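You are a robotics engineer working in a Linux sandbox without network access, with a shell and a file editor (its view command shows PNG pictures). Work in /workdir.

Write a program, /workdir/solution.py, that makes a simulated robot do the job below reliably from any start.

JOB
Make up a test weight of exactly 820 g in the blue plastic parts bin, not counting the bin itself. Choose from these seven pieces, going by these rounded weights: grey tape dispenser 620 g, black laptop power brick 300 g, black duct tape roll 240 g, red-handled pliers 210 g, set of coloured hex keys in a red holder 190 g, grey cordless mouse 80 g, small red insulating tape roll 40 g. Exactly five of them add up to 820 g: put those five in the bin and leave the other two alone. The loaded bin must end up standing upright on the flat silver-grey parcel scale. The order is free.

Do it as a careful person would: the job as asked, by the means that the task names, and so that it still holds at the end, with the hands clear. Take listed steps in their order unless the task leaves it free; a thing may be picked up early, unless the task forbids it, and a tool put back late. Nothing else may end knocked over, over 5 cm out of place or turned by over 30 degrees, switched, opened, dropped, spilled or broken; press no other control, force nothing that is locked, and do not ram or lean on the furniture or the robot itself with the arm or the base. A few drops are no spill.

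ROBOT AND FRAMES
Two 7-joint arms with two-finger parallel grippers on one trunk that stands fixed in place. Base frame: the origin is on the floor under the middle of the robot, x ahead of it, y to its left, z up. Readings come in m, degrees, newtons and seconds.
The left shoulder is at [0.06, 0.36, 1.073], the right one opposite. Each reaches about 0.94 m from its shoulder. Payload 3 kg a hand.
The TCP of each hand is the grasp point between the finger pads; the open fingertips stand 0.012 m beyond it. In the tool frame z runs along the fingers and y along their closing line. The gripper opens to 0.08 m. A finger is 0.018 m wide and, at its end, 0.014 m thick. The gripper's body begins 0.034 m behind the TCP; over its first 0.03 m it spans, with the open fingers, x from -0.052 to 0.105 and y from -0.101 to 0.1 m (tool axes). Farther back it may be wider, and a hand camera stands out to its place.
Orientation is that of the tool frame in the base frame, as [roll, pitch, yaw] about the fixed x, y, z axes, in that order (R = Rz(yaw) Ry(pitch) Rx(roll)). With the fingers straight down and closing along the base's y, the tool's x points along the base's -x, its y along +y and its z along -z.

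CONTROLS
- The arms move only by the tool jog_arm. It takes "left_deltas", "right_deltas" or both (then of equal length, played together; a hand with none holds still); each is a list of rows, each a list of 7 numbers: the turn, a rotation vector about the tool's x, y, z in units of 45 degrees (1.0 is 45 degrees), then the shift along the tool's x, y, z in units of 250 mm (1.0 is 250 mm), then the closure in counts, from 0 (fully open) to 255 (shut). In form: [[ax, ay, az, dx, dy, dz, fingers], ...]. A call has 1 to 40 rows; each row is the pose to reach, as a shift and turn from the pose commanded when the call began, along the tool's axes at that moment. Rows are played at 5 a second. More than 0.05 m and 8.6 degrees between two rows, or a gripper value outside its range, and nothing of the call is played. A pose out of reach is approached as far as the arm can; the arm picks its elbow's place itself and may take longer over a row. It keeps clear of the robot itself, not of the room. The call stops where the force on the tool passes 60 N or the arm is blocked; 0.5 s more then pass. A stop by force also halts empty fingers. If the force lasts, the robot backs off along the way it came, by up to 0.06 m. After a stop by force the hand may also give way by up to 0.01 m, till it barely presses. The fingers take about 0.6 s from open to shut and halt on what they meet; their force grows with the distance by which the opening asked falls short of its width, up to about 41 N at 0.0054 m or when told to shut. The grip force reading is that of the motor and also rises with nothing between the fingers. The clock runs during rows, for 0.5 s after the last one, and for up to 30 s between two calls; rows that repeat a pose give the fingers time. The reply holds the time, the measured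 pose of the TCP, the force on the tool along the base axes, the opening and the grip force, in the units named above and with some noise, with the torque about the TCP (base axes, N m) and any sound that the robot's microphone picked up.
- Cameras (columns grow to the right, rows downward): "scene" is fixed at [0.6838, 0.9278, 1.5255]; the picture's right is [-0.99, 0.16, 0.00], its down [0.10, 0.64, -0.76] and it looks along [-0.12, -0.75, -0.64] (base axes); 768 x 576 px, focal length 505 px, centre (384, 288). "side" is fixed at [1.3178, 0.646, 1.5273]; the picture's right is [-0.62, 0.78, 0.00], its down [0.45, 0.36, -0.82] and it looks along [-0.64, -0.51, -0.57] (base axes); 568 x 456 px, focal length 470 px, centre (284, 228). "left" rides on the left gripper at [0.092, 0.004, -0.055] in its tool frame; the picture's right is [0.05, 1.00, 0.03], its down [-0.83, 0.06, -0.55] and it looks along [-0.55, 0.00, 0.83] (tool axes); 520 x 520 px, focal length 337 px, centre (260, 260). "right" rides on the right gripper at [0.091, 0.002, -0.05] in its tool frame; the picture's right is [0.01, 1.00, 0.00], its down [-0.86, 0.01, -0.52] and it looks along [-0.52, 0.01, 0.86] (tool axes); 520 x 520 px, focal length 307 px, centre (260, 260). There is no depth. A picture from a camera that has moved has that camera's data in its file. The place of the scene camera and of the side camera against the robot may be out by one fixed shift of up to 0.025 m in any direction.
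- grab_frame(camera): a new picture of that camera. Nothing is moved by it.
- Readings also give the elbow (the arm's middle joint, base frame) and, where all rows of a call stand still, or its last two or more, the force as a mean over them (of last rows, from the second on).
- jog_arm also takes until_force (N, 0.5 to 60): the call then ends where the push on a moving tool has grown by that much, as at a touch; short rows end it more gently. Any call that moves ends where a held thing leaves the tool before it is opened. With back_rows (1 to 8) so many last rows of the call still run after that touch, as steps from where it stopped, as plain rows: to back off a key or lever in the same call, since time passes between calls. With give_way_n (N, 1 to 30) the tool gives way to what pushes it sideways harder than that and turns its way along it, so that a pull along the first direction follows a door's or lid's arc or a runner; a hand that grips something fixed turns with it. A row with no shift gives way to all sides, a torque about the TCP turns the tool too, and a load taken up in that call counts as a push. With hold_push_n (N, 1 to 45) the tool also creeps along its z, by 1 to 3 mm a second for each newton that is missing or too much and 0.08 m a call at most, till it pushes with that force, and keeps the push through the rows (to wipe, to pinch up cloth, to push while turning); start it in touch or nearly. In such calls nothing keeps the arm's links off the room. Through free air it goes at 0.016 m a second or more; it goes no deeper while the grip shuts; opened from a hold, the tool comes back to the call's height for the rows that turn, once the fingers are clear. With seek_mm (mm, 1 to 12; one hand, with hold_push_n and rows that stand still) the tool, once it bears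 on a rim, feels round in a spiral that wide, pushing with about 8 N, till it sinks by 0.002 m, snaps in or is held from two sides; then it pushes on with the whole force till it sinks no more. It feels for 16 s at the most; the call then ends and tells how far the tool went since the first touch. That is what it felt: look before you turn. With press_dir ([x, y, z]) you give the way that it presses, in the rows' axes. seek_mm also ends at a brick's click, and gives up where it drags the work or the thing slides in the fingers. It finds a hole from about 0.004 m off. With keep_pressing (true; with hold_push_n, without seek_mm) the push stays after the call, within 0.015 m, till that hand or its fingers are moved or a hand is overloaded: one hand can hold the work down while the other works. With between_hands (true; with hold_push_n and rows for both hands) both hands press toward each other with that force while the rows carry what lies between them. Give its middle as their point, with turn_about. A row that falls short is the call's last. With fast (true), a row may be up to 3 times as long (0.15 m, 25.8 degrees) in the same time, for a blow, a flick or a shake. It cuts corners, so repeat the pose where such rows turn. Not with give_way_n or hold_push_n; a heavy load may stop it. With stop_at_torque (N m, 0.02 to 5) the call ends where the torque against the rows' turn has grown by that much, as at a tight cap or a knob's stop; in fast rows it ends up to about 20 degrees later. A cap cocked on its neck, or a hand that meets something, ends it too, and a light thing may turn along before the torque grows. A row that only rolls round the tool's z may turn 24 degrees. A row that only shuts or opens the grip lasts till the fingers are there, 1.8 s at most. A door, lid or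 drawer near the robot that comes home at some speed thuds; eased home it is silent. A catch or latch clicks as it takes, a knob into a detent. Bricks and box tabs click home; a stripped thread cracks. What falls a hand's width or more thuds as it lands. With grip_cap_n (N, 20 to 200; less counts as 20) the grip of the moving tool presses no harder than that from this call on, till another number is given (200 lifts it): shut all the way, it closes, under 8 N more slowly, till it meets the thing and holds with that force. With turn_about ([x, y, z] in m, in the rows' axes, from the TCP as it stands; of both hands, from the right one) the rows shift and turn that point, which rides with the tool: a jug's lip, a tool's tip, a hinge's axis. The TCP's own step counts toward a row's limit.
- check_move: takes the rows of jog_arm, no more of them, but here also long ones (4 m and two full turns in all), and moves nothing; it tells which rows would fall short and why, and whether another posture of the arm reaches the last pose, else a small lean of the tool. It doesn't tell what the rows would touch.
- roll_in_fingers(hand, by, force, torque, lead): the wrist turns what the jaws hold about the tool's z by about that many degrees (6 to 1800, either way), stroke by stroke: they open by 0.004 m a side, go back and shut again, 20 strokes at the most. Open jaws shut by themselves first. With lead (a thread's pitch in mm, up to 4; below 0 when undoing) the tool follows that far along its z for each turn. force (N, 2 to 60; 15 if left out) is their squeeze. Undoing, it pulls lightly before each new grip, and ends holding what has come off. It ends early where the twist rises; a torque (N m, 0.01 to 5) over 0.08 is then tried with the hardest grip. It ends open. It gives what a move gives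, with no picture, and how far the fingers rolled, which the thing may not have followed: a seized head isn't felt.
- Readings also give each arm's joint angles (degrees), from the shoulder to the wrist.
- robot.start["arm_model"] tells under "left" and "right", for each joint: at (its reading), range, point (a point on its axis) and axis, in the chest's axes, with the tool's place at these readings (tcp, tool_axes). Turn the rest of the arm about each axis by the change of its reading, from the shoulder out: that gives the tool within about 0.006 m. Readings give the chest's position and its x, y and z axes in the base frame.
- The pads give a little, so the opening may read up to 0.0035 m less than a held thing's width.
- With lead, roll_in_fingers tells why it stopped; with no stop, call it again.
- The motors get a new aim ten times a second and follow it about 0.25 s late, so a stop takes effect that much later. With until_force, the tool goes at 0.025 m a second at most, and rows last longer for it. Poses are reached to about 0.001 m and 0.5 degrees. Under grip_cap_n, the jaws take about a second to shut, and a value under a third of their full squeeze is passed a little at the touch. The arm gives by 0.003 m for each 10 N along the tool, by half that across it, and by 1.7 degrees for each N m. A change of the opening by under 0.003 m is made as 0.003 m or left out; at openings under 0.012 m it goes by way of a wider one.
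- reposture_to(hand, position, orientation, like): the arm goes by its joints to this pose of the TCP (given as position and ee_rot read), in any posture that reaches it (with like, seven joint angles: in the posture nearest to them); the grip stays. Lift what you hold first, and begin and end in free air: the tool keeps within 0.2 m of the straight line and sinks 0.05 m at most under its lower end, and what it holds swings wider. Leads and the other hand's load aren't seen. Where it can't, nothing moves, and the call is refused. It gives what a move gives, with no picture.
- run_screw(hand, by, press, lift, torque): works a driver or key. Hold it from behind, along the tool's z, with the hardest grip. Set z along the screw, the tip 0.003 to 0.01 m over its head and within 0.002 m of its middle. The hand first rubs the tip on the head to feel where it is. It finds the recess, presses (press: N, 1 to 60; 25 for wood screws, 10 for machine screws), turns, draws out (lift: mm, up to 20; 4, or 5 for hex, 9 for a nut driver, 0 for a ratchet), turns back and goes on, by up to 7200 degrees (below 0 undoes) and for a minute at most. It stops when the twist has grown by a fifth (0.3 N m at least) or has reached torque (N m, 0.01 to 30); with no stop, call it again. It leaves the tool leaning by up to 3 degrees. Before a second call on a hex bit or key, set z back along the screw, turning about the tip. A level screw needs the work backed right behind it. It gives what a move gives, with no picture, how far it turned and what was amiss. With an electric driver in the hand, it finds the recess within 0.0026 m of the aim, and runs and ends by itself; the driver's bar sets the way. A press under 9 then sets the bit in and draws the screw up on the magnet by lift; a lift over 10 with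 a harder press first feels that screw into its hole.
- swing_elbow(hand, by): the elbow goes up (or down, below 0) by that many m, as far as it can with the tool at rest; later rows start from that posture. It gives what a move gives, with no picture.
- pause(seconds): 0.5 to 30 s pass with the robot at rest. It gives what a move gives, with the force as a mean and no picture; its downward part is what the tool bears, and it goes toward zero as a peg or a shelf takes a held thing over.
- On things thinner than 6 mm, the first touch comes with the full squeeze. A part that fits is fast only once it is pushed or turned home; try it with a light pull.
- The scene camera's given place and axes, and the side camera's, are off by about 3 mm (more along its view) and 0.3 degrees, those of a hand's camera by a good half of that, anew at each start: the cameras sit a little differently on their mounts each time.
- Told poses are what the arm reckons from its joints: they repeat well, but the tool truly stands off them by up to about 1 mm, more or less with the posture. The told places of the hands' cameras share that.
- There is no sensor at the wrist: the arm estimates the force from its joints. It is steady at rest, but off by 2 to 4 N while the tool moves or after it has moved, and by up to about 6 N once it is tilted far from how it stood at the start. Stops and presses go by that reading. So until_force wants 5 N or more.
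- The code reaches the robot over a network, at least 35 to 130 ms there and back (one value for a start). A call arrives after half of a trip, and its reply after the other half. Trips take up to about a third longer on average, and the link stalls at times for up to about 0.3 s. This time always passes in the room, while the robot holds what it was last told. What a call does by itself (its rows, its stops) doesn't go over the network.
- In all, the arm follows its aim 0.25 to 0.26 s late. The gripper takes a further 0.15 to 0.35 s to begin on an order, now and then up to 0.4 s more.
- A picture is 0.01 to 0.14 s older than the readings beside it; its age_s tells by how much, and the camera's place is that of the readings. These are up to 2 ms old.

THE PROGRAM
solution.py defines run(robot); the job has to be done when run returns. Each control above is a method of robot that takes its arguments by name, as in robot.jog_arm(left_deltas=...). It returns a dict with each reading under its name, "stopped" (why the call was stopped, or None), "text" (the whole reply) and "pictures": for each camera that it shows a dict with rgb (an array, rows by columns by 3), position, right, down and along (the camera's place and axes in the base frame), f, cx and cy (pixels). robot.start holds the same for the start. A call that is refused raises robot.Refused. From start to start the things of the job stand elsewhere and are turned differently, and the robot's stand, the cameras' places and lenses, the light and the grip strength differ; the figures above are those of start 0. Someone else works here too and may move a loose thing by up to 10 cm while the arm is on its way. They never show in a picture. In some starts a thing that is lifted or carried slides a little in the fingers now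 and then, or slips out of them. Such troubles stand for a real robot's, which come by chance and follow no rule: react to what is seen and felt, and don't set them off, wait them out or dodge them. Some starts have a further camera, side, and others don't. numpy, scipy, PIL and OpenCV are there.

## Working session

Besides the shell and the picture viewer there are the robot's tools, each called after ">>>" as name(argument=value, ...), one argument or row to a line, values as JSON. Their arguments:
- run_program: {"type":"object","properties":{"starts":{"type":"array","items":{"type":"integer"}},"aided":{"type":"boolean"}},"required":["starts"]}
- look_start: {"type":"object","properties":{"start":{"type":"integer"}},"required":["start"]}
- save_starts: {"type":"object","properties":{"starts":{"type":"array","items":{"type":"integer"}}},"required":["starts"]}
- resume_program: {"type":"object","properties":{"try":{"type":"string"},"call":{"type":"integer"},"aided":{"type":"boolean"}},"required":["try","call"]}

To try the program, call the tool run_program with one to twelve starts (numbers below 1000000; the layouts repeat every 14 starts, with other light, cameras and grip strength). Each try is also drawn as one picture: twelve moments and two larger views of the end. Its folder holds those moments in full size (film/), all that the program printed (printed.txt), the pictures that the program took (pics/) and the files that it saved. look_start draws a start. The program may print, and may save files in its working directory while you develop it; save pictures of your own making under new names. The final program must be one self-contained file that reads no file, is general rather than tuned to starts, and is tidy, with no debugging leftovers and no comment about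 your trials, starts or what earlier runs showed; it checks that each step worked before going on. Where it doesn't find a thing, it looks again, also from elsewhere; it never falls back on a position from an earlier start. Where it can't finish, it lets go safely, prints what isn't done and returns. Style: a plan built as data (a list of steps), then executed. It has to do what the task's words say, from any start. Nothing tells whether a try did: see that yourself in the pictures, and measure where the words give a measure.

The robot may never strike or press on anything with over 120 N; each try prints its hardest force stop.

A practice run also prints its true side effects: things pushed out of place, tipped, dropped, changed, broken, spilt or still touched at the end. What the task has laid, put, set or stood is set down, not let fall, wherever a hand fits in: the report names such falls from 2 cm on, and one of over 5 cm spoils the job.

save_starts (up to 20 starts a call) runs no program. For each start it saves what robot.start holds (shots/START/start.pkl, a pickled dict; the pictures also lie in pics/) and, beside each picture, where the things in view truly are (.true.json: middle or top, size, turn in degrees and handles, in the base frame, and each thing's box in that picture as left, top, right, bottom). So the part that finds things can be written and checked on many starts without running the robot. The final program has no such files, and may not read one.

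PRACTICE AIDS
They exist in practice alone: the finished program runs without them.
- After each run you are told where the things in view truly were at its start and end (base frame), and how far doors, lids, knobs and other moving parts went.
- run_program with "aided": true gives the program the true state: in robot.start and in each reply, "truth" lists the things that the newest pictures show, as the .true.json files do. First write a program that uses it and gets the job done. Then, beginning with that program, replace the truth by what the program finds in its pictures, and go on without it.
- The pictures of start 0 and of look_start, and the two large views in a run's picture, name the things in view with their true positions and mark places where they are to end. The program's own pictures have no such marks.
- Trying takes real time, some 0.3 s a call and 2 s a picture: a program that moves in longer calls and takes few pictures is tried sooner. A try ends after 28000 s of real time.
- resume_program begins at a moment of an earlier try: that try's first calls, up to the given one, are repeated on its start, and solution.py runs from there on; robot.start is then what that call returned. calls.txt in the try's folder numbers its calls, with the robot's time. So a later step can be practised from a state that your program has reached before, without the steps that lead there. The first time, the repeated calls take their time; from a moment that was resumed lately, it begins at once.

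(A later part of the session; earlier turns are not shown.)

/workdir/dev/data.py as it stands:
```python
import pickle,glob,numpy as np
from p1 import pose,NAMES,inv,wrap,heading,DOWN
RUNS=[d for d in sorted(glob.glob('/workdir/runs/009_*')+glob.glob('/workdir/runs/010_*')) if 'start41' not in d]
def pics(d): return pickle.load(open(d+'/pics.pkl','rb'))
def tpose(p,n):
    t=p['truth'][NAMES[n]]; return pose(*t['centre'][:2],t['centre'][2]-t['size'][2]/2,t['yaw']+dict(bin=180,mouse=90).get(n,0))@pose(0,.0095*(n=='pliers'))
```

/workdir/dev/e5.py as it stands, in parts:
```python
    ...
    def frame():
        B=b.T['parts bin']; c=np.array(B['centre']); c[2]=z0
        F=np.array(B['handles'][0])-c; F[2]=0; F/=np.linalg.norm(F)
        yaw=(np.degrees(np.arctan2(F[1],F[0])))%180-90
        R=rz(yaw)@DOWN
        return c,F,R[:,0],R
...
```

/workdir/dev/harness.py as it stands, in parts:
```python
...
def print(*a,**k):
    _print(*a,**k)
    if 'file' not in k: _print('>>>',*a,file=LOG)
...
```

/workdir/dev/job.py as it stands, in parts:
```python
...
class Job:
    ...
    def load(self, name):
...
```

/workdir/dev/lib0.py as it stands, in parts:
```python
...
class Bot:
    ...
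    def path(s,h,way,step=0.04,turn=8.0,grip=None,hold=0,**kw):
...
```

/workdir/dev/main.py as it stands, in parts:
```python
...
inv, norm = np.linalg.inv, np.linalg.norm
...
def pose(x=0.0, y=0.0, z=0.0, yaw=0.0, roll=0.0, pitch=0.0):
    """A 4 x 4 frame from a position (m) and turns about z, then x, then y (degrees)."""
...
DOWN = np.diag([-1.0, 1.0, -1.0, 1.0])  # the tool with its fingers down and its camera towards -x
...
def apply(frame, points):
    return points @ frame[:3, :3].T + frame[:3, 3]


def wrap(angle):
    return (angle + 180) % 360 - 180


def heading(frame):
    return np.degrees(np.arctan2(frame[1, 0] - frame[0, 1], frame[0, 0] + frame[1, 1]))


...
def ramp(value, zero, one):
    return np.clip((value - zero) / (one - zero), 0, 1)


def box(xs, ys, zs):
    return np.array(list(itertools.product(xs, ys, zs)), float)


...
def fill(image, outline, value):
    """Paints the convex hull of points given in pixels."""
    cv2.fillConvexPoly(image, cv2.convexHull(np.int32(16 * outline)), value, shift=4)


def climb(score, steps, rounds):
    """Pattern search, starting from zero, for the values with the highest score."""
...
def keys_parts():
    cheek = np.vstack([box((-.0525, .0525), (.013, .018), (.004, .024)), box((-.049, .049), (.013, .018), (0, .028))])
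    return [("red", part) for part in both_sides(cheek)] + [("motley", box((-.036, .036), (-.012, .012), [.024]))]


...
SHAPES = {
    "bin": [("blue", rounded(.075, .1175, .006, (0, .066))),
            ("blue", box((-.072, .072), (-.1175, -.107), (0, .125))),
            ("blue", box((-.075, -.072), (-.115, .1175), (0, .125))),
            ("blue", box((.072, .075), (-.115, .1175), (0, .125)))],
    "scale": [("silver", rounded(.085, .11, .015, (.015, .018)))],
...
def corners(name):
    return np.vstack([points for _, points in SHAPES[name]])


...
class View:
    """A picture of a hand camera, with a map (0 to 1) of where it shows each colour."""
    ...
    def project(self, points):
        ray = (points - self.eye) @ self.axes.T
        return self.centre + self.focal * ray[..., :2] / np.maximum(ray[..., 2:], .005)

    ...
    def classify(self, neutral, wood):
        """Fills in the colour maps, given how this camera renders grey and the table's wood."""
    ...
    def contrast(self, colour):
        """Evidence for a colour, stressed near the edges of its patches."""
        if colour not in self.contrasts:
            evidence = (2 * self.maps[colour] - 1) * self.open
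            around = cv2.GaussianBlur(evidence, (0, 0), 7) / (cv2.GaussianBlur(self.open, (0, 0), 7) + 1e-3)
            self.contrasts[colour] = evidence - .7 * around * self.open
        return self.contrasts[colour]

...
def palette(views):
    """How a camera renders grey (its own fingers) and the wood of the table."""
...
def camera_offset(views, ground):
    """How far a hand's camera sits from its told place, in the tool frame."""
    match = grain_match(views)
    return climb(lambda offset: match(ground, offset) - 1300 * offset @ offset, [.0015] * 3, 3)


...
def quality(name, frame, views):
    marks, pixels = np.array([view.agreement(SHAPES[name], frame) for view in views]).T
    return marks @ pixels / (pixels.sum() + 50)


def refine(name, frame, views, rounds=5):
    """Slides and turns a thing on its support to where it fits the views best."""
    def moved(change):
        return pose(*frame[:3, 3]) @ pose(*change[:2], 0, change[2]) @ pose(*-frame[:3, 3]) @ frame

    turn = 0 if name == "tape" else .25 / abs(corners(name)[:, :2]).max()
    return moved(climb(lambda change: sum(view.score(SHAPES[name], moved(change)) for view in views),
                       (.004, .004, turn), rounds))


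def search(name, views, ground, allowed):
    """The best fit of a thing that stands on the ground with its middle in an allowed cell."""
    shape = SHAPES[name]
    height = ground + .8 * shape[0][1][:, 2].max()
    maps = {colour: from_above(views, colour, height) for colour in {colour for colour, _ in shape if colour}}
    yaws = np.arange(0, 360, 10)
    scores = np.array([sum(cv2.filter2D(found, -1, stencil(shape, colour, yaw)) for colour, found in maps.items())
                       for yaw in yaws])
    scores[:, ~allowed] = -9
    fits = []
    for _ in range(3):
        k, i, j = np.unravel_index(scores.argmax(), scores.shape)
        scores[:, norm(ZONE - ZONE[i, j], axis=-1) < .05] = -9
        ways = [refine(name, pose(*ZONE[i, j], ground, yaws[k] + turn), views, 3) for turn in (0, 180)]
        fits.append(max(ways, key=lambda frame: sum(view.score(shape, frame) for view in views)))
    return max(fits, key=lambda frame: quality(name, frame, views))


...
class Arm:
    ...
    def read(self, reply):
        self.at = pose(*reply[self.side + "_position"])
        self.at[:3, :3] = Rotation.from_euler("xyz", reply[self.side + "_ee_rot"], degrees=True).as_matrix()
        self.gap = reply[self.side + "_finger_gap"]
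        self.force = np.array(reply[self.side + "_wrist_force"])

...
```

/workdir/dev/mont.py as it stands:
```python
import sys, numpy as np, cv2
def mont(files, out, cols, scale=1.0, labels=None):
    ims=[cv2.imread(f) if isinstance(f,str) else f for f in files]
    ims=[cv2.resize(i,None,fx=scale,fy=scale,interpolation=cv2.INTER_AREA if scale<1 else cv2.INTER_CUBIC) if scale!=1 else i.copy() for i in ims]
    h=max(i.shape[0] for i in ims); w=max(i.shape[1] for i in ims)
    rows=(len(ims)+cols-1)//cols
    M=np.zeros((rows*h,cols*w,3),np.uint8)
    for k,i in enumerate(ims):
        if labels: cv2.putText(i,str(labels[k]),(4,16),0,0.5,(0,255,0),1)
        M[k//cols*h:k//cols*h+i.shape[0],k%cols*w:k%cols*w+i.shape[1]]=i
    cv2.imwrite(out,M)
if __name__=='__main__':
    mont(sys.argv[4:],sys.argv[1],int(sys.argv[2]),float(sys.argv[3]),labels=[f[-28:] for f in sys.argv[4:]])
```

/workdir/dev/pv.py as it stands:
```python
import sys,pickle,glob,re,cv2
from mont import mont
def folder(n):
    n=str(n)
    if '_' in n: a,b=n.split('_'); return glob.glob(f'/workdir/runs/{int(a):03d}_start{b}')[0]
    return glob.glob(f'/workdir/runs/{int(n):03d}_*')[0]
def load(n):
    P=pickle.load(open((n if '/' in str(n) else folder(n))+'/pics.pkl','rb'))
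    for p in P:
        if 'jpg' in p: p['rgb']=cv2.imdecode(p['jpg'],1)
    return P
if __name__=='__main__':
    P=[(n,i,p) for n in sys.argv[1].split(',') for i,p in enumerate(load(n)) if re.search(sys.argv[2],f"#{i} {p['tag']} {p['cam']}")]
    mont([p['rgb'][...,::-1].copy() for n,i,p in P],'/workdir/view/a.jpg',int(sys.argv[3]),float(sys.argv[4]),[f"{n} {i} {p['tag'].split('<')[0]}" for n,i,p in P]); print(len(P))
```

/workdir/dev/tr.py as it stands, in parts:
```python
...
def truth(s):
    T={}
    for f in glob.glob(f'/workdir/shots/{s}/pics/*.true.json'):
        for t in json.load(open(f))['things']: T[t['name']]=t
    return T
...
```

>>> run_program(
  starts=[0,1,3,4,6,7,11,12],
  aided=true,
)

```text
start 0: the program ran to its end; ended at 253 s after 116 calls; force stops 0; side effects: none; picture: runs/013_start0/film.png
truly, at the start (base frame, m): laptop power brick middle [0.651, 0.528, 0.797], turned 94.0 degrees; parts bin middle [0.704, -0.151, 0.846], turned 113.0 degrees; hex key set middle [0.692, 0.223, 0.798], turned 176.0 degrees; pliers middle [0.731, 0.37, 0.791], turned 67.0 degrees; cordless mouse middle [0.82, 0.118, 0.802], turned 42.0 degrees; insulating tape middle [0.681, 0.091, 0.793], turned -102.0 degrees; parcel scale middle [0.827, -0.428, 0.793], turned -172.0 degrees
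truly, at the end (base frame, m): laptop power brick middle [0.809, -0.452, 0.819], turned 112.0 degrees; parts bin middle [0.815, -0.448, 0.864], turned 113.0 degrees; hex key set middle [0.716, -0.077, 0.798], turned -174.0 degrees; pliers middle [0.731, 0.37, 0.791], turned 67.0 degrees; cordless mouse middle [0.82, 0.118, 0.802], turned 42.0 degrees; insulating tape middle [0.681, 0.091, 0.793], turned -102.0 degrees; parcel scale middle [0.827, -0.428, 0.793], turned -172.0 degrees; lid middle [0.968, -0.161, 0.994], turned 15.0 degrees; duct tape middle [0.909, -0.048, 0.808], turned 50.0 degrees; water bottle middle [0.968, -0.161, 0.89], turned 15.0 degrees; tape dispenser middle [0.926, 0.172, 0.82], turned 113.0 degrees; sponge middle [1.085, -0.172, 0.8]
truly, parts that move: light switch rocker turns from -7 (shut) to 7 (open) degrees: 7 at the start, 7 to 7 on the way, 7 at the end; sixteen amp breaker lever turns from -35 (shut) to 35 (open) degrees: -35 at the start, -35 to -35 on the way, -35 at the end; parcel scale tare button slides from 0 (shut) to 2 (open) mm: -0 at the start, -0 to -0 on the way, -0 at the end
put the hex keys in the bin: the right arm stopped short (stopped in row 10 (right hand): the held thing left the tool; the commanded pose is now the measured one)

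start 1: the program ran to its end; ended at 79 s after 35 calls; force stops 0; side effects: red tape is still touched; picture: runs/013_start1/film.png
truly, at the start (base frame, m): laptop power brick middle [0.769, 0.183, 0.8], turned -157.0 degrees; parts bin middle [0.673, -0.136, 0.849], turned 104.0 degrees; hex key set middle [0.648, 0.246, 0.8], turned 29.0 degrees; pliers middle [0.662, 0.326, 0.794], turned 8.0 degrees; cordless mouse middle [0.686, 0.59, 0.804], turned -20.0 degrees; insulating tape middle [0.624, 0.095, 0.796], turned 70.0 degrees; parcel scale middle [0.775, -0.369, 0.795], turned -136.0 degrees; lid middle [0.541, 0.439, 0.996], turned -81.0 degrees; water bottle middle [0.541, 0.439, 0.893], turned -81.0 degrees; sixteen amp breaker lever middle [0.757, 0.464, 0.87], turned to -35.0 degrees (shut -35.0, open 35.0); sixteen amp breaker middle [0.76, 0.473, 0.833], turned 70.0 degrees
truly, at the end (base frame, m): laptop power brick middle [0.769, 0.183, 0.8], turned -157.0 degrees; parts bin middle [0.673, -0.136, 0.849], turned 104.0 degrees; hex key set middle [0.648, 0.246, 0.8], turned 29.0 degrees; pliers middle [0.662, 0.326, 0.794], turned 8.0 degrees; cordless mouse middle [0.686, 0.59, 0.804], turned -20.0 degrees; insulating tape middle [0.602, 0.021, 0.796], turned 70.0 degrees; parcel scale middle [0.775, -0.369, 0.795], turned -136.0 degrees; duct tape middle [0.886, 0.021, 0.81], turned -45.0 degrees; tape dispenser middle [0.902, 0.223, 0.822], turned 116.0 degrees; light bulb box middle [0.953, -0.131, 0.845], turned 139.0 degrees; parcel scale tare button middle [0.676, -0.346, 0.805], slid to -0.0 (shut 0.0, open 0.002); water bottle middle [0.541, 0.439, 0.893], turned -81.0 degrees
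truly, parts that move: sixteen amp breaker lever turns from -35 (shut) to 35 (open) degrees: -35 at the start, -35 to -35 on the way, -35 at the end; parcel scale tare button slides from 0 (shut) to 2 (open) mm: -0 at the start, -0 to -0 on the way, -0 at the end
feel the height of the table: the hand met something above the table

start 3: the program ran to its end; ended at 500 s after 242 calls; force stops 0; side effects: hex keys was dropped, not set down; hex key set was let fall 9 cm into its place; picture: runs/013_start3/film.png
truly, at the start (base frame, m): laptop power brick middle [0.698, 0.102, 0.785], turned -23.0 degrees; parts bin middle [0.639, -0.278, 0.833], turned -34.0 degrees; hex key set middle [0.785, 0.425, 0.785], turned -38.0 degrees; pliers middle [0.728, 0.232, 0.779], turned 165.0 degrees; cordless mouse middle [0.812, -0.005, 0.789], turned -108.0 degrees; insulating tape middle [0.61, -0.004, 0.78], turned 82.0 degrees; parcel scale middle [0.684, -0.561, 0.78], turned 165.0 degrees; parcel scale tare button middle [0.653, -0.464, 0.79], slid to -0.0 (shut 0.0, open 0.002); lid middle [0.653, 0.585, 0.981], turned -85.0 degrees
truly, at the end (base frame, m): laptop power brick middle [0.673, -0.574, 0.807], turned -104.0 degrees; parts bin middle [0.678, -0.577, 0.851], turned 75.0 degrees; hex key set middle [0.743, -0.599, 0.807], turned -105.0 degrees; pliers middle [0.645, -0.558, 0.843], turned 165.0 degrees; cordless mouse middle [0.676, -0.585, 0.838], turned 162.0 degrees; insulating tape middle [0.737, -0.626, 0.83], turned 73.0 degrees; parcel scale middle [0.684, -0.561, 0.78], turned 165.0 degrees; lid middle [0.653, 0.585, 0.981], turned -85.0 degrees; water bottle middle [0.653, 0.585, 0.877], turned -85.0 degrees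; parcel scale tare button middle [0.653, -0.464, 0.79], slid to -0.0 (shut 0.0, open 0.002)
truly, parts that move: parcel scale tare button slides from 0 (shut) to 2 (open) mm: -0 at the start, -0 to -0 on the way, -0 at the end; sixteen amp breaker lever turns from -35 (shut) to 35 (open) degrees: -35 at the start, -35 to -35 on the way, -35 at the end

start 4: the program ran to its end; ended at 114 s after 48 calls; force stops 0; side effects: none; picture: runs/013_start4/film.png
truly, at the start (base frame, m): laptop power brick middle [0.721, 0.437, 0.797], turned -120.0 degrees; parts bin middle [0.708, -0.223, 0.846], turned 2.0 degrees; hex key set middle [0.839, 0.051, 0.797], turned -104.0 degrees; pliers middle [0.716, 0.234, 0.791], turned -162.0 degrees; cordless mouse middle [0.708, 0.15, 0.801], turned -80.0 degrees; insulating tape middle [0.656, 0.029, 0.793], turned 19.0 degrees; parcel scale middle [0.737, -0.49, 0.792], turned -56.0 degrees
truly, at the end (base frame, m): laptop power brick middle [0.721, 0.437, 0.797], turned -120.0 degrees; parts bin middle [0.706, -0.224, 0.846], turned 4.0 degrees; hex key set middle [0.839, 0.051, 0.797], turned -104.0 degrees; pliers middle [0.716, 0.234, 0.791], turned -162.0 degrees; cordless mouse middle [0.708, 0.15, 0.801], turned -80.0 degrees; insulating tape middle [0.656, 0.029, 0.793], turned 19.0 degrees; parcel scale middle [0.737, -0.49, 0.792], turned -56.0 degrees; duct tape middle [0.909, -0.098, 0.807], turned 47.0 degrees; short cable offcut middle [1.035, -0.437, 0.791], turned 29.0 degrees; sponge middle [1.086, -0.234, 0.799]; parcel scale tare button middle [0.696, -0.583, 0.802], slid to -0.0 (shut 0.0, open 0.002); tape dispenser middle [0.931, 0.09, 0.819], turned 71.0 degrees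; light bulb box middle [0.617, 0.675, 0.842], turned 19.0 degrees; pine board middle [1.09, 0.016, 0.792], turned 2.0 degrees
truly, parts that move: parcel scale tare button slides from 0 (shut) to 2 (open) mm: -0 at the start, -0 to -0 on the way, -0 at the end; sixteen amp breaker lever turns from -35 (shut) to 35 (open) degrees: -35 at the start, -35 to -35 on the way, -35 at the end
stand the bin on the scale: the right arm stopped short (stopped in row 3 (right hand): the held thing left the tool; the commanded pose is now the measured one)

start 6: the program ran to its end; ended at 475 s after 231 calls; force stops 0; side effects: none; picture: runs/013_start6/film.png
truly, at the start (base frame, m): laptop power brick middle [0.732, 0.145, 0.784], turned -161.0 degrees; parts bin middle [0.644, -0.085, 0.833], turned 113.0 degrees; hex key set middle [0.666, 0.413, 0.785], turned 26.0 degrees; pliers middle [0.692, 0.337, 0.778], turned 4.0 degrees; cordless mouse middle [0.695, 0.243, 0.789], turned 93.0 degrees; insulating tape middle [0.563, 0.161, 0.78], turned 153.0 degrees; parcel scale middle [0.672, -0.416, 0.78], turned 117.0 degrees; mug middle [0.658, 0.566, 0.818], turned 111.0 degrees
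truly, at the end (base frame, m): laptop power brick middle [0.656, -0.417, 0.806], turned -154.0 degrees; parts bin middle [0.66, -0.424, 0.851], turned 27.0 degrees; hex key set middle [0.69, -0.478, 0.807], turned 27.0 degrees; pliers middle [0.651, -0.389, 0.848], turned 116.0 degrees; cordless mouse middle [0.653, -0.423, 0.838], turned 116.0 degrees; insulating tape middle [0.665, -0.504, 0.83], turned 71.0 degrees; parcel scale middle [0.672, -0.416, 0.78], turned 117.0 degrees; mug middle [0.658, 0.566, 0.818], turned 111.0 degrees
truly, parts that move: sixteen amp breaker lever turns from -35 (shut) to 35 (open) degrees: -35 at the start, -35 to -35 on the way, -35 at the end; parcel scale tare button slides from 0 (shut) to 2 (open) mm: -0 at the start, -0 to -0 on the way, -0 at the end

start 7: the program ran to its end; ended at 567 s after 291 calls; force stops 0; side effects: red tape on the floor; picture: runs/013_start7/film.png
truly, at the start (base frame, m): laptop power brick middle [0.735, 0.161, 0.789], turned 179.0 degrees; parts bin middle [0.634, -0.11, 0.838], turned -104.0 degrees; hex key set middle [0.682, 0.235, 0.789], turned 4.0 degrees; pliers middle [0.669, 0.321, 0.783], turned 7.0 degrees; cordless mouse middle [0.648, 0.48, 0.793], turned -144.0 degrees; insulating tape middle [0.598, 0.112, 0.785], turned -62.0 degrees; parcel scale middle [0.737, -0.399, 0.784], turned -17.0 degrees
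truly, at the end (base frame, m): laptop power brick middle [0.733, -0.388, 0.811], turned -107.0 degrees; parts bin middle [0.737, -0.388, 0.856], turned 72.0 degrees; hex key set middle [0.795, -0.414, 0.811], turned 72.0 degrees; pliers middle [0.706, -0.369, 0.847], turned 163.0 degrees; cordless mouse middle [0.736, -0.399, 0.843], turned 160.0 degrees; insulating tape middle [1.293, 0.25, 0.005], turned 138.0 degrees; parcel scale middle [0.737, -0.399, 0.784], turned -17.0 degrees; pen pot middle [0.573, 0.732, 0.824], turned -139.0 degrees
truly, parts that move: sixteen amp breaker lever turns from -35 (shut) to 35 (open) degrees: -35 at the start, -35 to -35 on the way, -35 at the end; parcel scale tare button slides from 0 (shut) to 2 (open) mm: -0 at the start, -0 to -0 on the way, -0 at the end

start 11: the program ran to its end; ended at 292 s after 132 calls; force stops 0; side effects: the hand isn't clear of red tape; picture: runs/013_start11/film.png
truly, at the start (base frame, m): laptop power brick middle [0.785, 0.126, 0.803], turned 41.0 degrees; parts bin middle [0.702, -0.141, 0.852], turned 60.0 degrees; hex key set middle [0.73, 0.434, 0.803], turned -124.0 degrees; pliers middle [0.713, 0.286, 0.797], turned -147.0 degrees; cordless mouse middle [0.727, 0.203, 0.807], turned -75.0 degrees; insulating tape middle [0.653, 0.081, 0.799], turned -86.0 degrees; parcel scale middle [0.739, -0.42, 0.798], turned -139.0 degrees; lid middle [0.716, 0.628, 0.999], turned -106.0 degrees; parcel scale tare button middle [0.641, -0.392, 0.808], slid to -0.0 (shut 0.0, open 0.002); pen pot middle [0.585, 0.566, 0.838], turned -157.0 degrees
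truly, at the end (base frame, m): laptop power brick middle [0.743, -0.434, 0.825], turned -47.0 degrees; parts bin middle [0.749, -0.43, 0.87], turned 131.0 degrees; hex key set middle [0.79, -0.384, 0.825], turned 130.0 degrees; pliers middle [0.713, 0.286, 0.797], turned -147.0 degrees; cordless mouse middle [0.727, 0.203, 0.807], turned -75.0 degrees; insulating tape middle [0.708, 0.061, 0.799], turned -87.0 degrees; parcel scale middle [0.739, -0.42, 0.798], turned -139.0 degrees; tape dispenser middle [0.912, 0.153, 0.825], turned 92.0 degrees; duct tape middle [0.936, -0.061, 0.813], turned -18.0 degrees; lid middle [0.716, 0.628, 0.999], turned -106.0 degrees; pen pot middle [0.585, 0.566, 0.838], turned -157.0 degrees; breaker rail board middle [0.913, 0.38, 0.798], turned 5.0 degrees; water bottle middle [0.716, 0.628, 0.896], turned -106.0 degrees; sixteen amp breaker lever middle [0.898, 0.439, 0.873], turned to -35.0 degrees (shut -35.0, open 35.0); sixteen amp breaker middle [0.908, 0.44, 0.835], turned 5.0 degrees; pine board middle [1.086, 0.078, 0.798], turned 6.0 degrees
truly, parts that move: parcel scale tare button slides from 0 (shut) to 2 (open) mm: -0 at the start, -0 to -0 on the way, -0 at the end; sixteen amp breaker lever turns from -35 (shut) to 35 (open) degrees: -35 at the start, -35 to -35 on the way, -35 at the end
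put the insulating tape in the bin: the fingers missed the insulating tape

start 12: the program ran to its end; ended at 294 s after 134 calls; force stops 0; side effects: none; picture: runs/013_start12/film.png
truly, at the start (base frame, m): laptop power brick middle [0.734, 0.116, 0.794], turned 148.0 degrees; parts bin middle [0.68, -0.063, 0.843], turned -70.0 degrees; hex key set middle [0.718, 0.307, 0.794], turned 10.0 degrees; pliers middle [0.682, 0.383, 0.788], turned 7.0 degrees; cordless mouse middle [0.575, 0.497, 0.798], turned 115.0 degrees; insulating tape middle [0.555, 0.152, 0.79], turned 49.0 degrees; parcel scale middle [0.75, -0.343, 0.789], turned 15.0 degrees
truly, at the end (base frame, m): laptop power brick middle [0.736, -0.333, 0.816], turned 106.0 degrees; parts bin middle [0.741, -0.33, 0.861], turned 106.0 degrees; hex key set middle [0.797, -0.309, 0.816], turned 106.0 degrees; pliers middle [0.682, 0.383, 0.788], turned 7.0 degrees; cordless mouse middle [0.575, 0.497, 0.798], turned 115.0 degrees; insulating tape middle [0.557, 0.214, 0.79], turned 48.0 degrees; parcel scale middle [0.75, -0.343, 0.789], turned 15.0 degrees; tape dispenser middle [0.904, 0.217, 0.816], turned 98.0 degrees; duct tape middle [0.917, 0.022, 0.804], turned 14.0 degrees; mug middle [0.564, 0.738, 0.828], turned 128.0 degrees
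truly, parts that move: sixteen amp breaker lever turns from -35 (shut) to 35 (open) degrees: -35 at the start, -35 to -35 on the way, -35 at the end; parcel scale tare button slides from 0 (shut) to 2 (open) mm: -0 at the start, -0 to -0 on the way, -0 at the end
put the insulating tape in the bin: the fingers missed the insulating tape
```

```bash
cd /workdir; f(){ sed -E 's/<(look_at|inspect|set_down|pick|move_bin|load)//g' | cut -c1-200; }; echo == 0; tail -n 12 runs/013_start0/log.txt | f; echo == 1; tail -n 7 runs/013_start1/log.txt | f; echo == 4; tail -n 10 runs/013_start4/log.txt | f; echo == 3; grep keys runs/013_start3/log.txt | tail -n 14 | f;  echo == 11; tail -n 14 runs/013_start11/log.txt | f
```

```text
== 0
107 t244 r travel keys [660.4, -30.5, 866.0] F [-0.7, -0.9, 0.2] gap 0.052 0.0 
108   pic#36 r pick keys true in tool [52.0, -0.9, -50.7] yaw -179 tilt 0 at [0.686, -0.032, 0.798] 180.0
  ## hover keys at [ 0.69  -0.031  0.784] 0 err [ 3.7  0.7 -0.1] -180 0.449 0.49
109 t248 r pick keys [660.3, -31.0, 806.6] F [-0.8, -0.4, 1.5] gap 0.052 0.1 
110 t249 r pick keys [660.2, -31.1, 806.4] F [-0.6, 0.1, 2.6] gap 0.036 41.1 
111   pic#37 r pick keys true in tool [26.9, 0.6, 3.3] yaw -180 tilt 0 at [0.686, -0.031, 0.798] 179.0
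112 t251 r load keys [660.4, -31.2, 836.0] F [-0.5, 0.1, -1.8] gap 0.036 41.0 
113   pic#38 r load keys true in tool [27.0, 0.7, 2.8] yaw -180 tilt 0 at [0.686, -0.031, 0.827] 179.0
114 t253 r travel keys [707.7, -121.8, 989.0] F [-1.1, 0.0, -0.3] gap 0.0 30.7 STOP stopped in row 10 (right hand): the held ('heard', 'thud')
>>> put the hex keys in the bin: the right arm stopped short (stopped in row 10 (right hand): the held thing left the tool; the commanded pose is now the measured one)
115   pic#39 l   
116   pic#40 r   
== 1
 30   pic#13 r tour<survey  
 31 t69 r travel<travel<feel_table  [430.3, -500.0, 1149.7] F [-2.2, -0.8, -1.6] gap 0.0801 0.1 
 32 t76 l travel<feel_table  [623.9, 16.2, 856.5] F [0.1, -1.1, 0.1] gap 0.0199 0.1 
 33 t78 l feel_table  [625.0, 15.5, 818.5] F [1.0, -1.0, 0.7] gap 0.0199 0.1 STOP stopped in row 11 (left hand): the force
>>> feel the height of the table: the hand met something above the table
 34   pic#14 l   
 35   pic#15 r   
== 4
 41   pic#16 r pick bin true in tool [0.5, 72.2, -102.2] yaw 90 tilt 0 at [0.708, -0.223, 0.846] 2.0
  ## hover bin at [ 0.706 -0.224  0.783] -177 err [-2.  -0.5 -0.1] 1 0.809 0.845
 42 t110 r pick bin [780.1, -220.6, 888.9] F [-0.4, 2.7, -1.1] gap 0.0301 0.0 
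 43 t111 r pick bin [779.8, -220.5, 889.1] F [-0.4, 2.0, -0.7] gap 0.0031 31.9 
 44   pic#17 r pick bin true in tool [0.8, 72.5, -43.7] yaw 90 tilt 0 at [0.707, -0.223, 0.846] 2.0
 45 t113 r set_down bin [780.4, -220.5, 919.4] F [-0.7, -0.2, -4.1] gap 0.0026 32.3 
 46 t114 r travel bin [785.9, -266.6, 941.7] F [-1.2, 3.7, -1.7] gap 0.0 23.2 STOP stopped in row 3 (right hand): the held 
>>> stand the bin on the scale: the right arm stopped short (stopped in row 3 (right hand): the held thing left the tool; the commanded pose is now the measured one)
 47   pic#18 l   
 48   pic#19 r   
== 3
  ## hover keys at [ 0.65  -0.096  0.771] 31 err [12.7  6.7 -0.3] -179 0.487 0.509
 95 t230 r pick keys [627.6, -111.5, 793.4] F [-0.8, -0.4, -2.0] gap 0.0518 0.0 
 96 t232 r pick keys [627.7, -111.6, 793.6] F [-2.1, -0.6, -2.2] gap 0.0362 48.9 
 97   pic#33 r pick keys true in tool [15.5, -0.0, -2.2] yaw -180 tilt 0 at [0.639, -0.105, 0.785] -149.0
 98 t233 r load keys [627.6, -111.3, 823.2] F [-1.3, -0.4, -2.8] gap 0.0362 48.6 
 99   pic#34 r load keys true in tool [15.3, -0.4, -1.9] yaw -180 tilt 0 at [0.639, -0.105, 0.815] -149.0
100 t238 r travel keys [727.5, -623.2, 957.8] F [-1.0, -0.7, -3.1] gap 0.0362 48.7 
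101   pic#35 r load keys true in tool [15.8, -0.4, -2.5] yaw -177 tilt 11 at [0.733, -0.611, 0.949] -105.0
102 t240 r load keys [727.7, -622.7, 938.3] F [-0.5, -0.5, -2.0] gap 0.0358 48.3 STOP stopped in row 7 (right hand): the force
  ## early keys  [ 0.    -0.001  0.114]
103   pic#36 r load keys true in tool [15.5, -0.2, -3.1] yaw -178 tilt 11 at [0.733, -0.611, 0.929] -106.0
104 t242 r let_go keys [727.8, -622.9, 938.5] F [-2.4, -1.1, -2.3] gap 0.0419 0.0 
105 t244 r let_go keys [727.3, -622.7, 983.1] F [-1.7, -1.1, -1.0] gap 0.0419 0.0 
  ## loaded keys at [ 0.749 -0.605  0.801] 86 err [ 11.7  18.4 -29.3] -169 in bin [29. 69. 55.] tilt 54 0.304
== 11
123 t283 r travel tape [599.1, 81.3, 949.9] F [0.7, 0.7, 0.2] gap 0.08 0.0 
124   pic#42 r look_at tape true in tool [23.3, 0.3, -158.5] yaw 94 tilt 0 at [0.653, 0.081, 0.799] -86.0
  ## inspect tape at [0.653 0.08  0.789] 20 err [ 0.2 -1.  -0.2] 106 0.832
  ## grasp tape  0.018 right [0.008 0.022 0.018] [160.   0.  18.] 0.026 None
125 t286 r travel tape [652.1, 102.6, 866.3] F [1.5, 0.5, 1.3] gap 0.026 0.0 
126   pic#43 r pick tape true in tool [-32.7, 41.6, -81.1] yaw 93 tilt 0 at [0.708, 0.061, 0.799] -87.0
  ## hover tape at [0.658 0.067 0.789] 20 err [-49.5   6.   -0.2] 107 -0.04 0.115
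127 t289 r pick tape [652.9, 103.1, 805.8] F [1.0, 0.9, 1.5] gap 0.026 0.0 
128 t290 r pick tape [652.9, 103.1, 805.8] F [1.0, 0.8, 1.4] gap 0.0 21.2 
129   pic#44 r pick tape true in tool [-50.5, 42.0, -23.3] yaw 93 tilt 0 at [0.708, 0.061, 0.799] -87.0
130 t292 r pick tape [652.9, 103.1, 805.8] F [1.1, 0.8, 1.4] gap 0.026 0.1 
>>> put the insulating tape in the bin: the fingers missed the insulating tape
131   pic#45 l   
132   pic#46 r   
```

```bash
cd /workdir; f(){ sed -E 's/<(look_at|inspect|set_down|pick|move_bin|load)//g' | cut -c1-200; }; echo == 7; grep tape runs/013_start7/log.txt | grep -v tour | head -n 36 | f
```

```text
== 7
  ## survey tape at [0.6   0.112 0.776] 0 err [ 1.5 -0.   0.3] 62
155 t325 r travel tape [555.2, 145.6, 940.5] F [-2.3, 1.2, 2.0] gap 0.0796 0.1 
156 t326 r travel tape [555.2, 145.6, 940.8] F [-2.5, 1.2, 1.9] gap 0.0796 0.1 
157 t327 r travel tape [555.2, 145.6, 940.8] F [-2.4, 1.2, 2.0] gap 0.0796 0.0 
158 t328 r travel tape [555.2, 145.6, 940.8] F [-2.4, 1.2, 2.0] gap 0.0796 0.1 
159   pic#42 r look_at tape true in tool [24.0, -1.4, -163.3] yaw 158 tilt 0 at [0.598, 0.112, 0.785] -62.0
  ## inspect tape at [0.599 0.111 0.776] 0 err [ 1.3 -0.5  0.3] 62 0.875
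  ## grasp tape  0.0 right [-0.023  0.004  0.018] [80.  0. 18.] 0.026 None
160 t333 r travel tape [573.9, 114.2, 856.8] F [-1.2, 0.6, 0.5] gap 0.0266 0.2 
161 t334 r travel tape [574.1, 114.4, 857.2] F [-2.2, 0.3, 1.1] gap 0.0266 0.1 
162 t335 r travel tape [574.1, 114.4, 857.2] F [-2.2, 0.3, 1.0] gap 0.0266 0.0 
163 t336 r travel tape [574.1, 114.4, 857.2] F [-2.2, 0.3, 1.0] gap 0.0266 0.0 
164   pic#43 r pick tape true in tool [23.5, -24.0, -68.3] yaw -142 tilt 0 at [0.598, 0.112, 0.785] -62.0
  ## hover tape at [0.598 0.11  0.776] 0 err [ 0.3 -2.3  0.3] 62 0.816 0.883
165 t340 r pick tape [573.7, 115.4, 796.8] F [-0.6, 1.6, 1.8] gap 0.0266 0.1 
166 t341 r pick tape [573.8, 115.4, 797.0] F [-0.7, 1.6, 2.1] gap 0.015 44.0 
167 t342 r pick tape [573.8, 115.4, 797.0] F [-0.6, 1.6, 2.1] gap 0.015 44.2 
168 t343 r pick tape [573.8, 115.4, 797.0] F [-0.6, 1.6, 2.2] gap 0.015 44.2 
169 t344 r pick tape [573.8, 115.4, 797.0] F [-0.6, 1.6, 2.1] gap 0.015 43.8 
170   pic#44 r pick tape true in tool [2.2, -22.8, -11.9] yaw -146 tilt 0 at [0.596, 0.11, 0.785] -66.0
171 t346 r load tape [574.2, 115.2, 827.3] F [-1.1, 0.3, -1.9] gap 0.015 44.1 
172 t347 r load tape [574.1, 115.2, 827.2] F [-1.0, 0.2, -1.9] gap 0.015 44.0 
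173 t348 r load tape [574.1, 115.2, 827.2] F [-1.1, 0.3, -1.9] gap 0.015 43.7 
174 t349 r load tape [574.1, 115.2, 827.2] F [-1.1, 0.2, -1.9] gap 0.0149 44.2 
175   pic#45 r load tape true in tool [2.6, -23.5, -11.9] yaw -146 tilt 0 at [0.597, 0.11, 0.815] -66.0
176 t354 r travel tape [772.0, -433.0, 956.0] F [-1.6, 0.9, 0.3] gap 0.0149 44.0 
177   pic#46 r load tape true in tool [2.6, -22.5, -11.7] yaw -146 tilt 0 at [0.793, -0.441, 0.944] -74.0
178 t360 r load tape [771.9, -431.8, 847.2] F [-1.1, 0.7, 4.4] gap 0.0149 44.4 
179   pic#47 r load tape true in tool [2.5, -22.6, -11.9] yaw -146 tilt 0 at [0.793, -0.44, 0.835] -74.0
180 t361 r let_go tape [771.8, -432.0, 847.2] F [-1.0, 0.5, 3.9] gap 0.0208 0.1 
181 t363 r let_go tape [771.4, -432.0, 892.3] F [-1.8, 0.5, -0.7] gap 0.0208 0.0 
  ## loaded tape at [ 0.793 -0.429  0.83 ] 73 err [ -14.2  -69.4 -209.7] 146 in bin [-48.  58. 255.] tilt 10 0.096
```

```bash
cd /workdir/dev; cat > vw.py <<'EOF'
import glob,os,pickle,re,sys
def DBG(*a): pass
exec(open('/workdir/dev/main.py').read()+open('/workdir/dev/job.py').read())
from pv import load,folder; from mont import mont
from data import tpose
np.set_printoptions(precision=3,suppress=True,linewidth=200)
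NAMES=dict(bin='parts bin',scale='parcel scale',brick='laptop power brick',keys='hex key set',pliers='pliers',mouse='cordless mouse',tape='insulating tape')
def calib(d,P):
    f=d+'/calib.pkl'
    if not os.path.exists(f):
        C={}; truth={}
        for p in P[:14]: truth.update(p['truth'])
        z0=tpose(dict(truth=truth),'bin')[2,3]
        for c in('left','right'):
            g=[View(p,p['tool'],p['gap']) for p in P[:14] if p['cam']==c]; pal=palette(g)
            for v in g: v.classify(*pal)
            C[c]=pal,camera_offset(g,z0)
        pickle.dump(C,open(f,'wb'))
    return pickle.load(open(f,'rb'))
def views(globs,regex):
    for d in sorted(sum((glob.glob('/workdir/runs/'+g) for g in globs.split(',')),[])):
        if not os.path.exists(d+'/pics.pkl'): continue
        P=pickle.load(open(d+'/pics.pkl','rb'))
        if not os.path.exists(d+'/calib.pkl'): P=load(d)
        C=calib(d,P)
        for i,p in enumerate(P):
            if re.search(regex,f"#{i} {p['tag']} {p['cam']}"):
                p['rgb']=cv2.imdecode(p['jpg'],1)
                v=View(p,p['tool'],p['gap']); v.eye+=v.tool[:3,:3]@C[p['cam']][1]; v.classify(*C[p['cam']][0]); v.p=p; v.id=f"{d.split('/')[-1][1:].replace('start','')}#{i}"
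                yield v
def cls(v):
    m=v.maps; c=lambda k,col:m[k][...,None]*np.array(col)
    return np.uint8(np.clip(c('red',(0,0,255))+ramp(m['blue'],.5,1)[...,None]*[255,0,0]+c('wood',(0,110,110))+c('grey',(120,120,120))+c('black',(100,-100,100)),0,255)*v.open[...,None])
def draw(im,v,sh,T,col=(0,255,0)):
    for _,P in sh: cv2.polylines(im,[cv2.convexHull(np.int32(16*np.clip(v.project(apply(T,P)),-3000,3000)))],True,col,1,cv2.LINE_AA,4)
    return im
def bgr(v): return v.p['rgb'][...,::-1].copy()
def crop(im,v,T,r=110,s=1.5):
    c=v.project(T[:3,3]); return cv2.resize(cv2.getRectSubPix(im,(2*r,2*r),tuple(map(float,c))),None,fx=s,fy=s)
EOF
cat > w1.py <<'EOF'
from vw import *
ims=[];L=[]
for v in views('012*,013*','look_at<inspect<pick keys'):
    T=tpose(v.p,'keys'); F=refine('keys',T,[v]); e=(inv(T)@F)[:2,3]*1000
    print(v.id,e.round(1),round(wrap(heading(T)-heading(v.tool@DOWN))),round(quality('keys',F,[v]),2))
    if len(ims)<12: ims+=[crop(draw(bgr(v),v,SHAPES['keys'],T),v,T),crop(draw(cls(v),v,SHAPES['keys'],F),v,T)]
mont(ims,'/workdir/view/a.jpg',6,.8)
EOF
python3 w1.py
```

```text
12_6#27 [ 0.2 -0.1] 30 0.52
12_6#30 [ 1.2 -0.5] 0 0.63
13_0#31 [5.7 0.9] -179 0.44
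13_0#35 [ 0.  -0.3] -180 0.43
13_11#31 [-2.8 -0.7] 0 0.57
13_11#35 [-1.1 -0.6] 179 0.56
13_12#31 [-8.5  0.5] 2 0.37
13_12#35 [2.8 1.8] 0 0.43
13_3#27 [-1.2 -0.9] 31 0.53
13_3#31 [-1.7  1. ] 180 0.44
13_6#33 [0.7 0.2] 30 0.54
13_6#37 [ 0.5 -0.5] 0 0.63
13_7#31 [1.8 0.1] 0 0.52
13_7#35 [ 1.5 -0.5] 0 0.48
```

View /workdir/view/a.jpg

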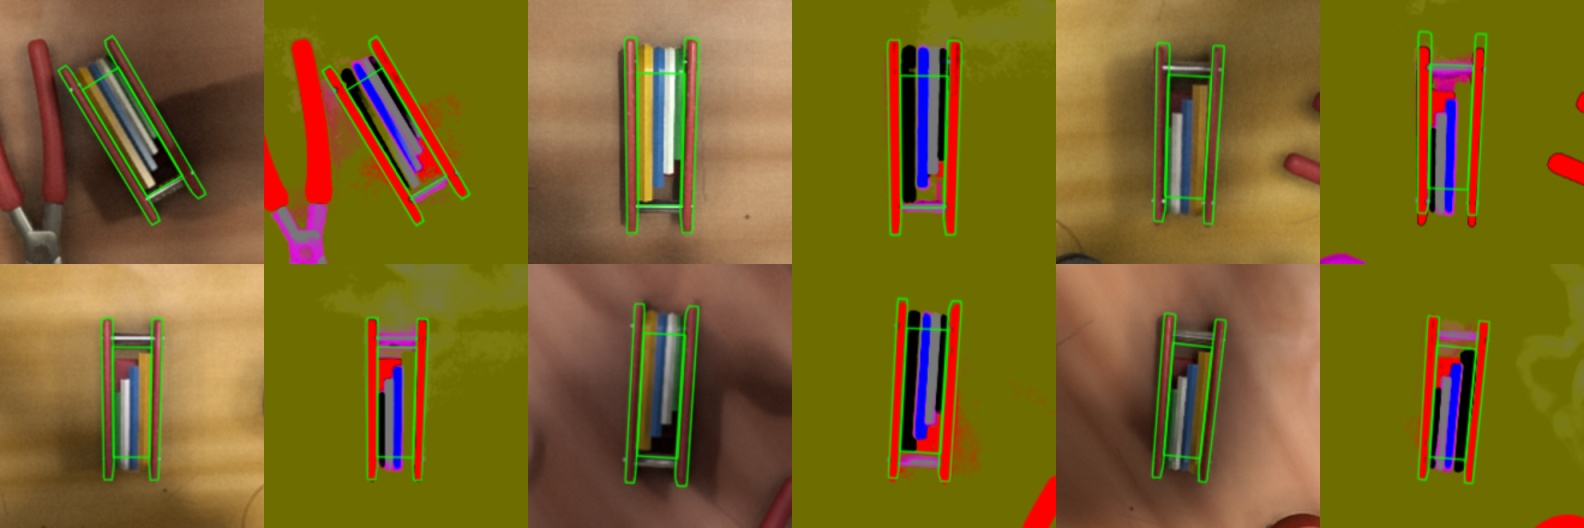

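```bash
cd /workdir/dev; cat > w2.py <<'EOF'
from vw import *
import vw
rng=np.random.default_rng(0)
def score_aa(self,shape,frame):
    outlines=[self.project(apply(frame,p)) for _,p in shape]; size=self.open.shape[::-1]
    low=np.clip(np.vstack(outlines).min(0)-2,0,size).astype(int); high=np.clip(np.vstack(outlines).max(0)+3,0,size).astype(int)
    K=3; labels=np.zeros(K*(high-low)[::-1],np.uint8); colours=[None]+sorted({c for c,_ in shape if c})
    if not labels.size: return 0
    for (c,_),o in zip(shape,outlines): fill(labels,(o-low+.5)*K-.5,colours.index(c))
    w=np.s_[low[1]:high[1],low[0]:high[0]]
    return sum((self.contrast(c)[w]*cv2.resize(np.float32(labels==k),tuple(high-low),interpolation=cv2.INTER_AREA)).sum() for k,c in enumerate(colours) if k)
s0=View.score
K0=SHAPES['keys']
for n in ['keys','brick','tape','mouse','pliers','bin']:
  VV=list(views('012*,013*','look_at<inspect<pick '+n if n!='bin' else 'look_at<inspect<check_bin'))
  for nm,sh in ([('full',K0),('cheeks',K0[:2]),('short',K0[:2]+[('motley',box((-.012,.012),(-.012,.012),[.024]))])] if n=='keys' else [('',SHAPES[n])]):
    SHAPES[n]=sh
    for sn,sc in (('pix',s0),('aa',score_aa)):
        View.score=sc; E=[]; rng=np.random.default_rng(0)
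        for v in VV:
            T=tpose(v.p,n)
            for k in range(3):
                F=refine(n,T@pose(*rng.uniform(-.007,.007,2),0,rng.uniform(-3,3)*(n!='tape')),[v]); D=inv(T)@F; E.append([*D[:2,3]*1000,heading(D)])
        E=np.array(E); print(n,nm,sn,len(VV),'mean',E.mean(0).round(1),'sd',E.std(0).round(1),'max',abs(E).max(0).round(1))
EOF
time python3 w2.py
```

```text
keys full pix 14 mean [-0.6  0.3 -0. ] sd [4.4 1.8 0.6] max [10.7 10.9  2.2]
keys full aa 14 mean [-1.1  0.8 -0.1] sd [4.7 2.6 0.5] max [10.7 10.4  1. ]
keys cheeks pix 14 mean [ 0.4  0.4 -0.1] sd [3.1 2.7 0.5] max [10.3 16.9  1.2]
keys cheeks aa 14 mean [ 0.1  0.5 -0.1] sd [2.5 2.3 0.4] max [ 8.3 14.4  1. ]
keys short pix 14 mean [-0.4  0.4 -0. ] sd [3.4 2.2 0.4] max [ 9.2 13.8  1. ]
keys short aa 14 mean [-0.3  0.7  0. ] sd [2.8 2.8 0.6] max [ 8.3 13.7  2.2]
brick  pix 15 mean [-0.5  0.2 -0.1] sd [2.1 1.  0.5] max [9.7 2.9 1.2]
brick  aa 15 mean [-0.3  0.3 -0.1] sd [1.5 1.  0.5] max [3.7 2.9 1.2]
tape  pix 5 mean [0.4 0.6 0. ] sd [0.5 1.2 0. ] max [1.2 2.7 0. ]
tape  aa 5 mean [0.4 0.7 0. ] sd [0.6 1.2 0. ] max [1.2 2.9 0. ]
mouse  pix 6 mean [-1.3 -0.4 -0.8] sd [1.1 0.8 1.5] max [3.5 1.8 3.1]
mouse  aa 6 mean [-1.3 -0.  -1. ] sd [1.2 0.8 1. ] max [3.1 1.3 3. ]
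pliers  pix 6 mean [ 0.  -1.5 -0.1] sd [2.  0.4 0.3] max [4.6 1.9 0.5]
pliers  aa 6 mean [ 0.  -1.5 -0.1] sd [1.3 0.4 0.4] max [2.8 1.9 0.7]
bin  pix 32 mean [ 0.1  0.6 -0. ] sd [0.6 1.1 0.4] max [1.7 2.2 0.8]
bin  aa 32 mean [0.1 0.6 0. ] sd [0.5 1.1 0.3] max [1.3 2.2 0.6]
real	0m11.167s
user	0m11.252s
sys	0m0.777s
```

```bash
cd /workdir/dev; python3 - <<'EOF'
m=open('main.py').read()
old=m[m.index("def refine(name"):m.index("def search(name")]
new='''def refine(name, frame, views, rounds=5):
    """Slides and turns a thing on its support to where it fits the views best."""
    base = pose(*frame[:3, 3], heading(frame))

    def moved(x, y, yaw):
        return base @ pose(x, y, 0, yaw) @ inv(base) @ frame

    def score(change):
        return sum(view.score(SHAPES[name], moved(*change)) for view in views)

    turn = 0 if name == "tape" else .25 / abs(corners(name)[:, :2]).max()
    start = max(box([0], (0, -.004, .004, -.008, .008), [0]), key=score)
    return moved(*start + climb(lambda change: score(start + change), (.004, .003, turn), rounds))


'''
m=m.replace(old,new); open('main.py','w').write(m)
EOF
time python3 w2.py
```

```text
keys full pix 14 mean [-0.1  0.  -0. ] sd [3.3 0.8 0.4] max [9.4 2.4 0.9]
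keys full aa 14 mean [-0.9  0.1 -0.1] sd [3.5 0.9 0.4] max [11.2  2.2  0.9]
keys cheeks pix 14 mean [ 0.1  0.1 -0.1] sd [1.1 0.7 0.5] max [2.2 1.7 1.2]
keys cheeks aa 14 mean [ 0.1  0.1 -0.1] sd [1.  0.8 0.4] max [2.2 1.7 0.9]
keys short pix 14 mean [-0.3  0.  -0.1] sd [1.1 0.8 0.5] max [2.3 2.3 1.3]
keys short aa 14 mean [-0.2  0.1 -0.1] sd [0.9 0.8 0.4] max [2.4 2.1 0.9]
brick  pix 15 mean [-0.1  0.3 -0.1] sd [1.8 1.  0.5] max [4.1 2.8 1.3]
brick  aa 15 mean [-0.1  0.3 -0.2] sd [1.6 1.  0.5] max [3.5 2.9 1.2]
tape  pix 5 mean [0.2 0.5 0. ] sd [0.7 1.  0. ] max [1.1 2.4 0. ]
tape  aa 5 mean [0.4 0.6 0. ] sd [0.6 1.2 0. ] max [1.3 2.8 0. ]
mouse  pix 6 mean [-1.2 -0.  -0.9] sd [1.1 0.9 1.5] max [3.1 1.6 3.9]
mouse  aa 6 mean [-1.3 -0.1 -0.9] sd [1.1 1.  1.1] max [3.2 1.6 3.1]
pliers  pix 6 mean [-0.5 -1.5 -0.1] sd [1.5 0.5 0.4] max [3.  2.  0.6]
pliers  aa 6 mean [-0.2 -1.5 -0.1] sd [1.4 0.4 0.4] max [2.8 2.  0.6]
bin  pix 32 mean [ 0.1  0.7 -0. ] sd [0.6 1.1 0.4] max [1.5 2.4 0.8]
bin  aa 32 mean [0.1 0.6 0. ] sd [0.5 1.1 0.3] max [1.3 2.2 0.5]
real	0m11.365s
user	0m11.529s
sys	0m0.644s
```

```bash
cd /workdir/dev; sed -i 's/("motley", box((-.036, .036), (-.012, .012), \[.024\]))/("motley", box((-.016, .016), (-.012, .012), [.024]))/' main.py; sed -i 's/\.0095/.008/' data.py harness.py; python3 pv.py 13_6 '^#\d+ load' 5 .6
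```

```text
15
```

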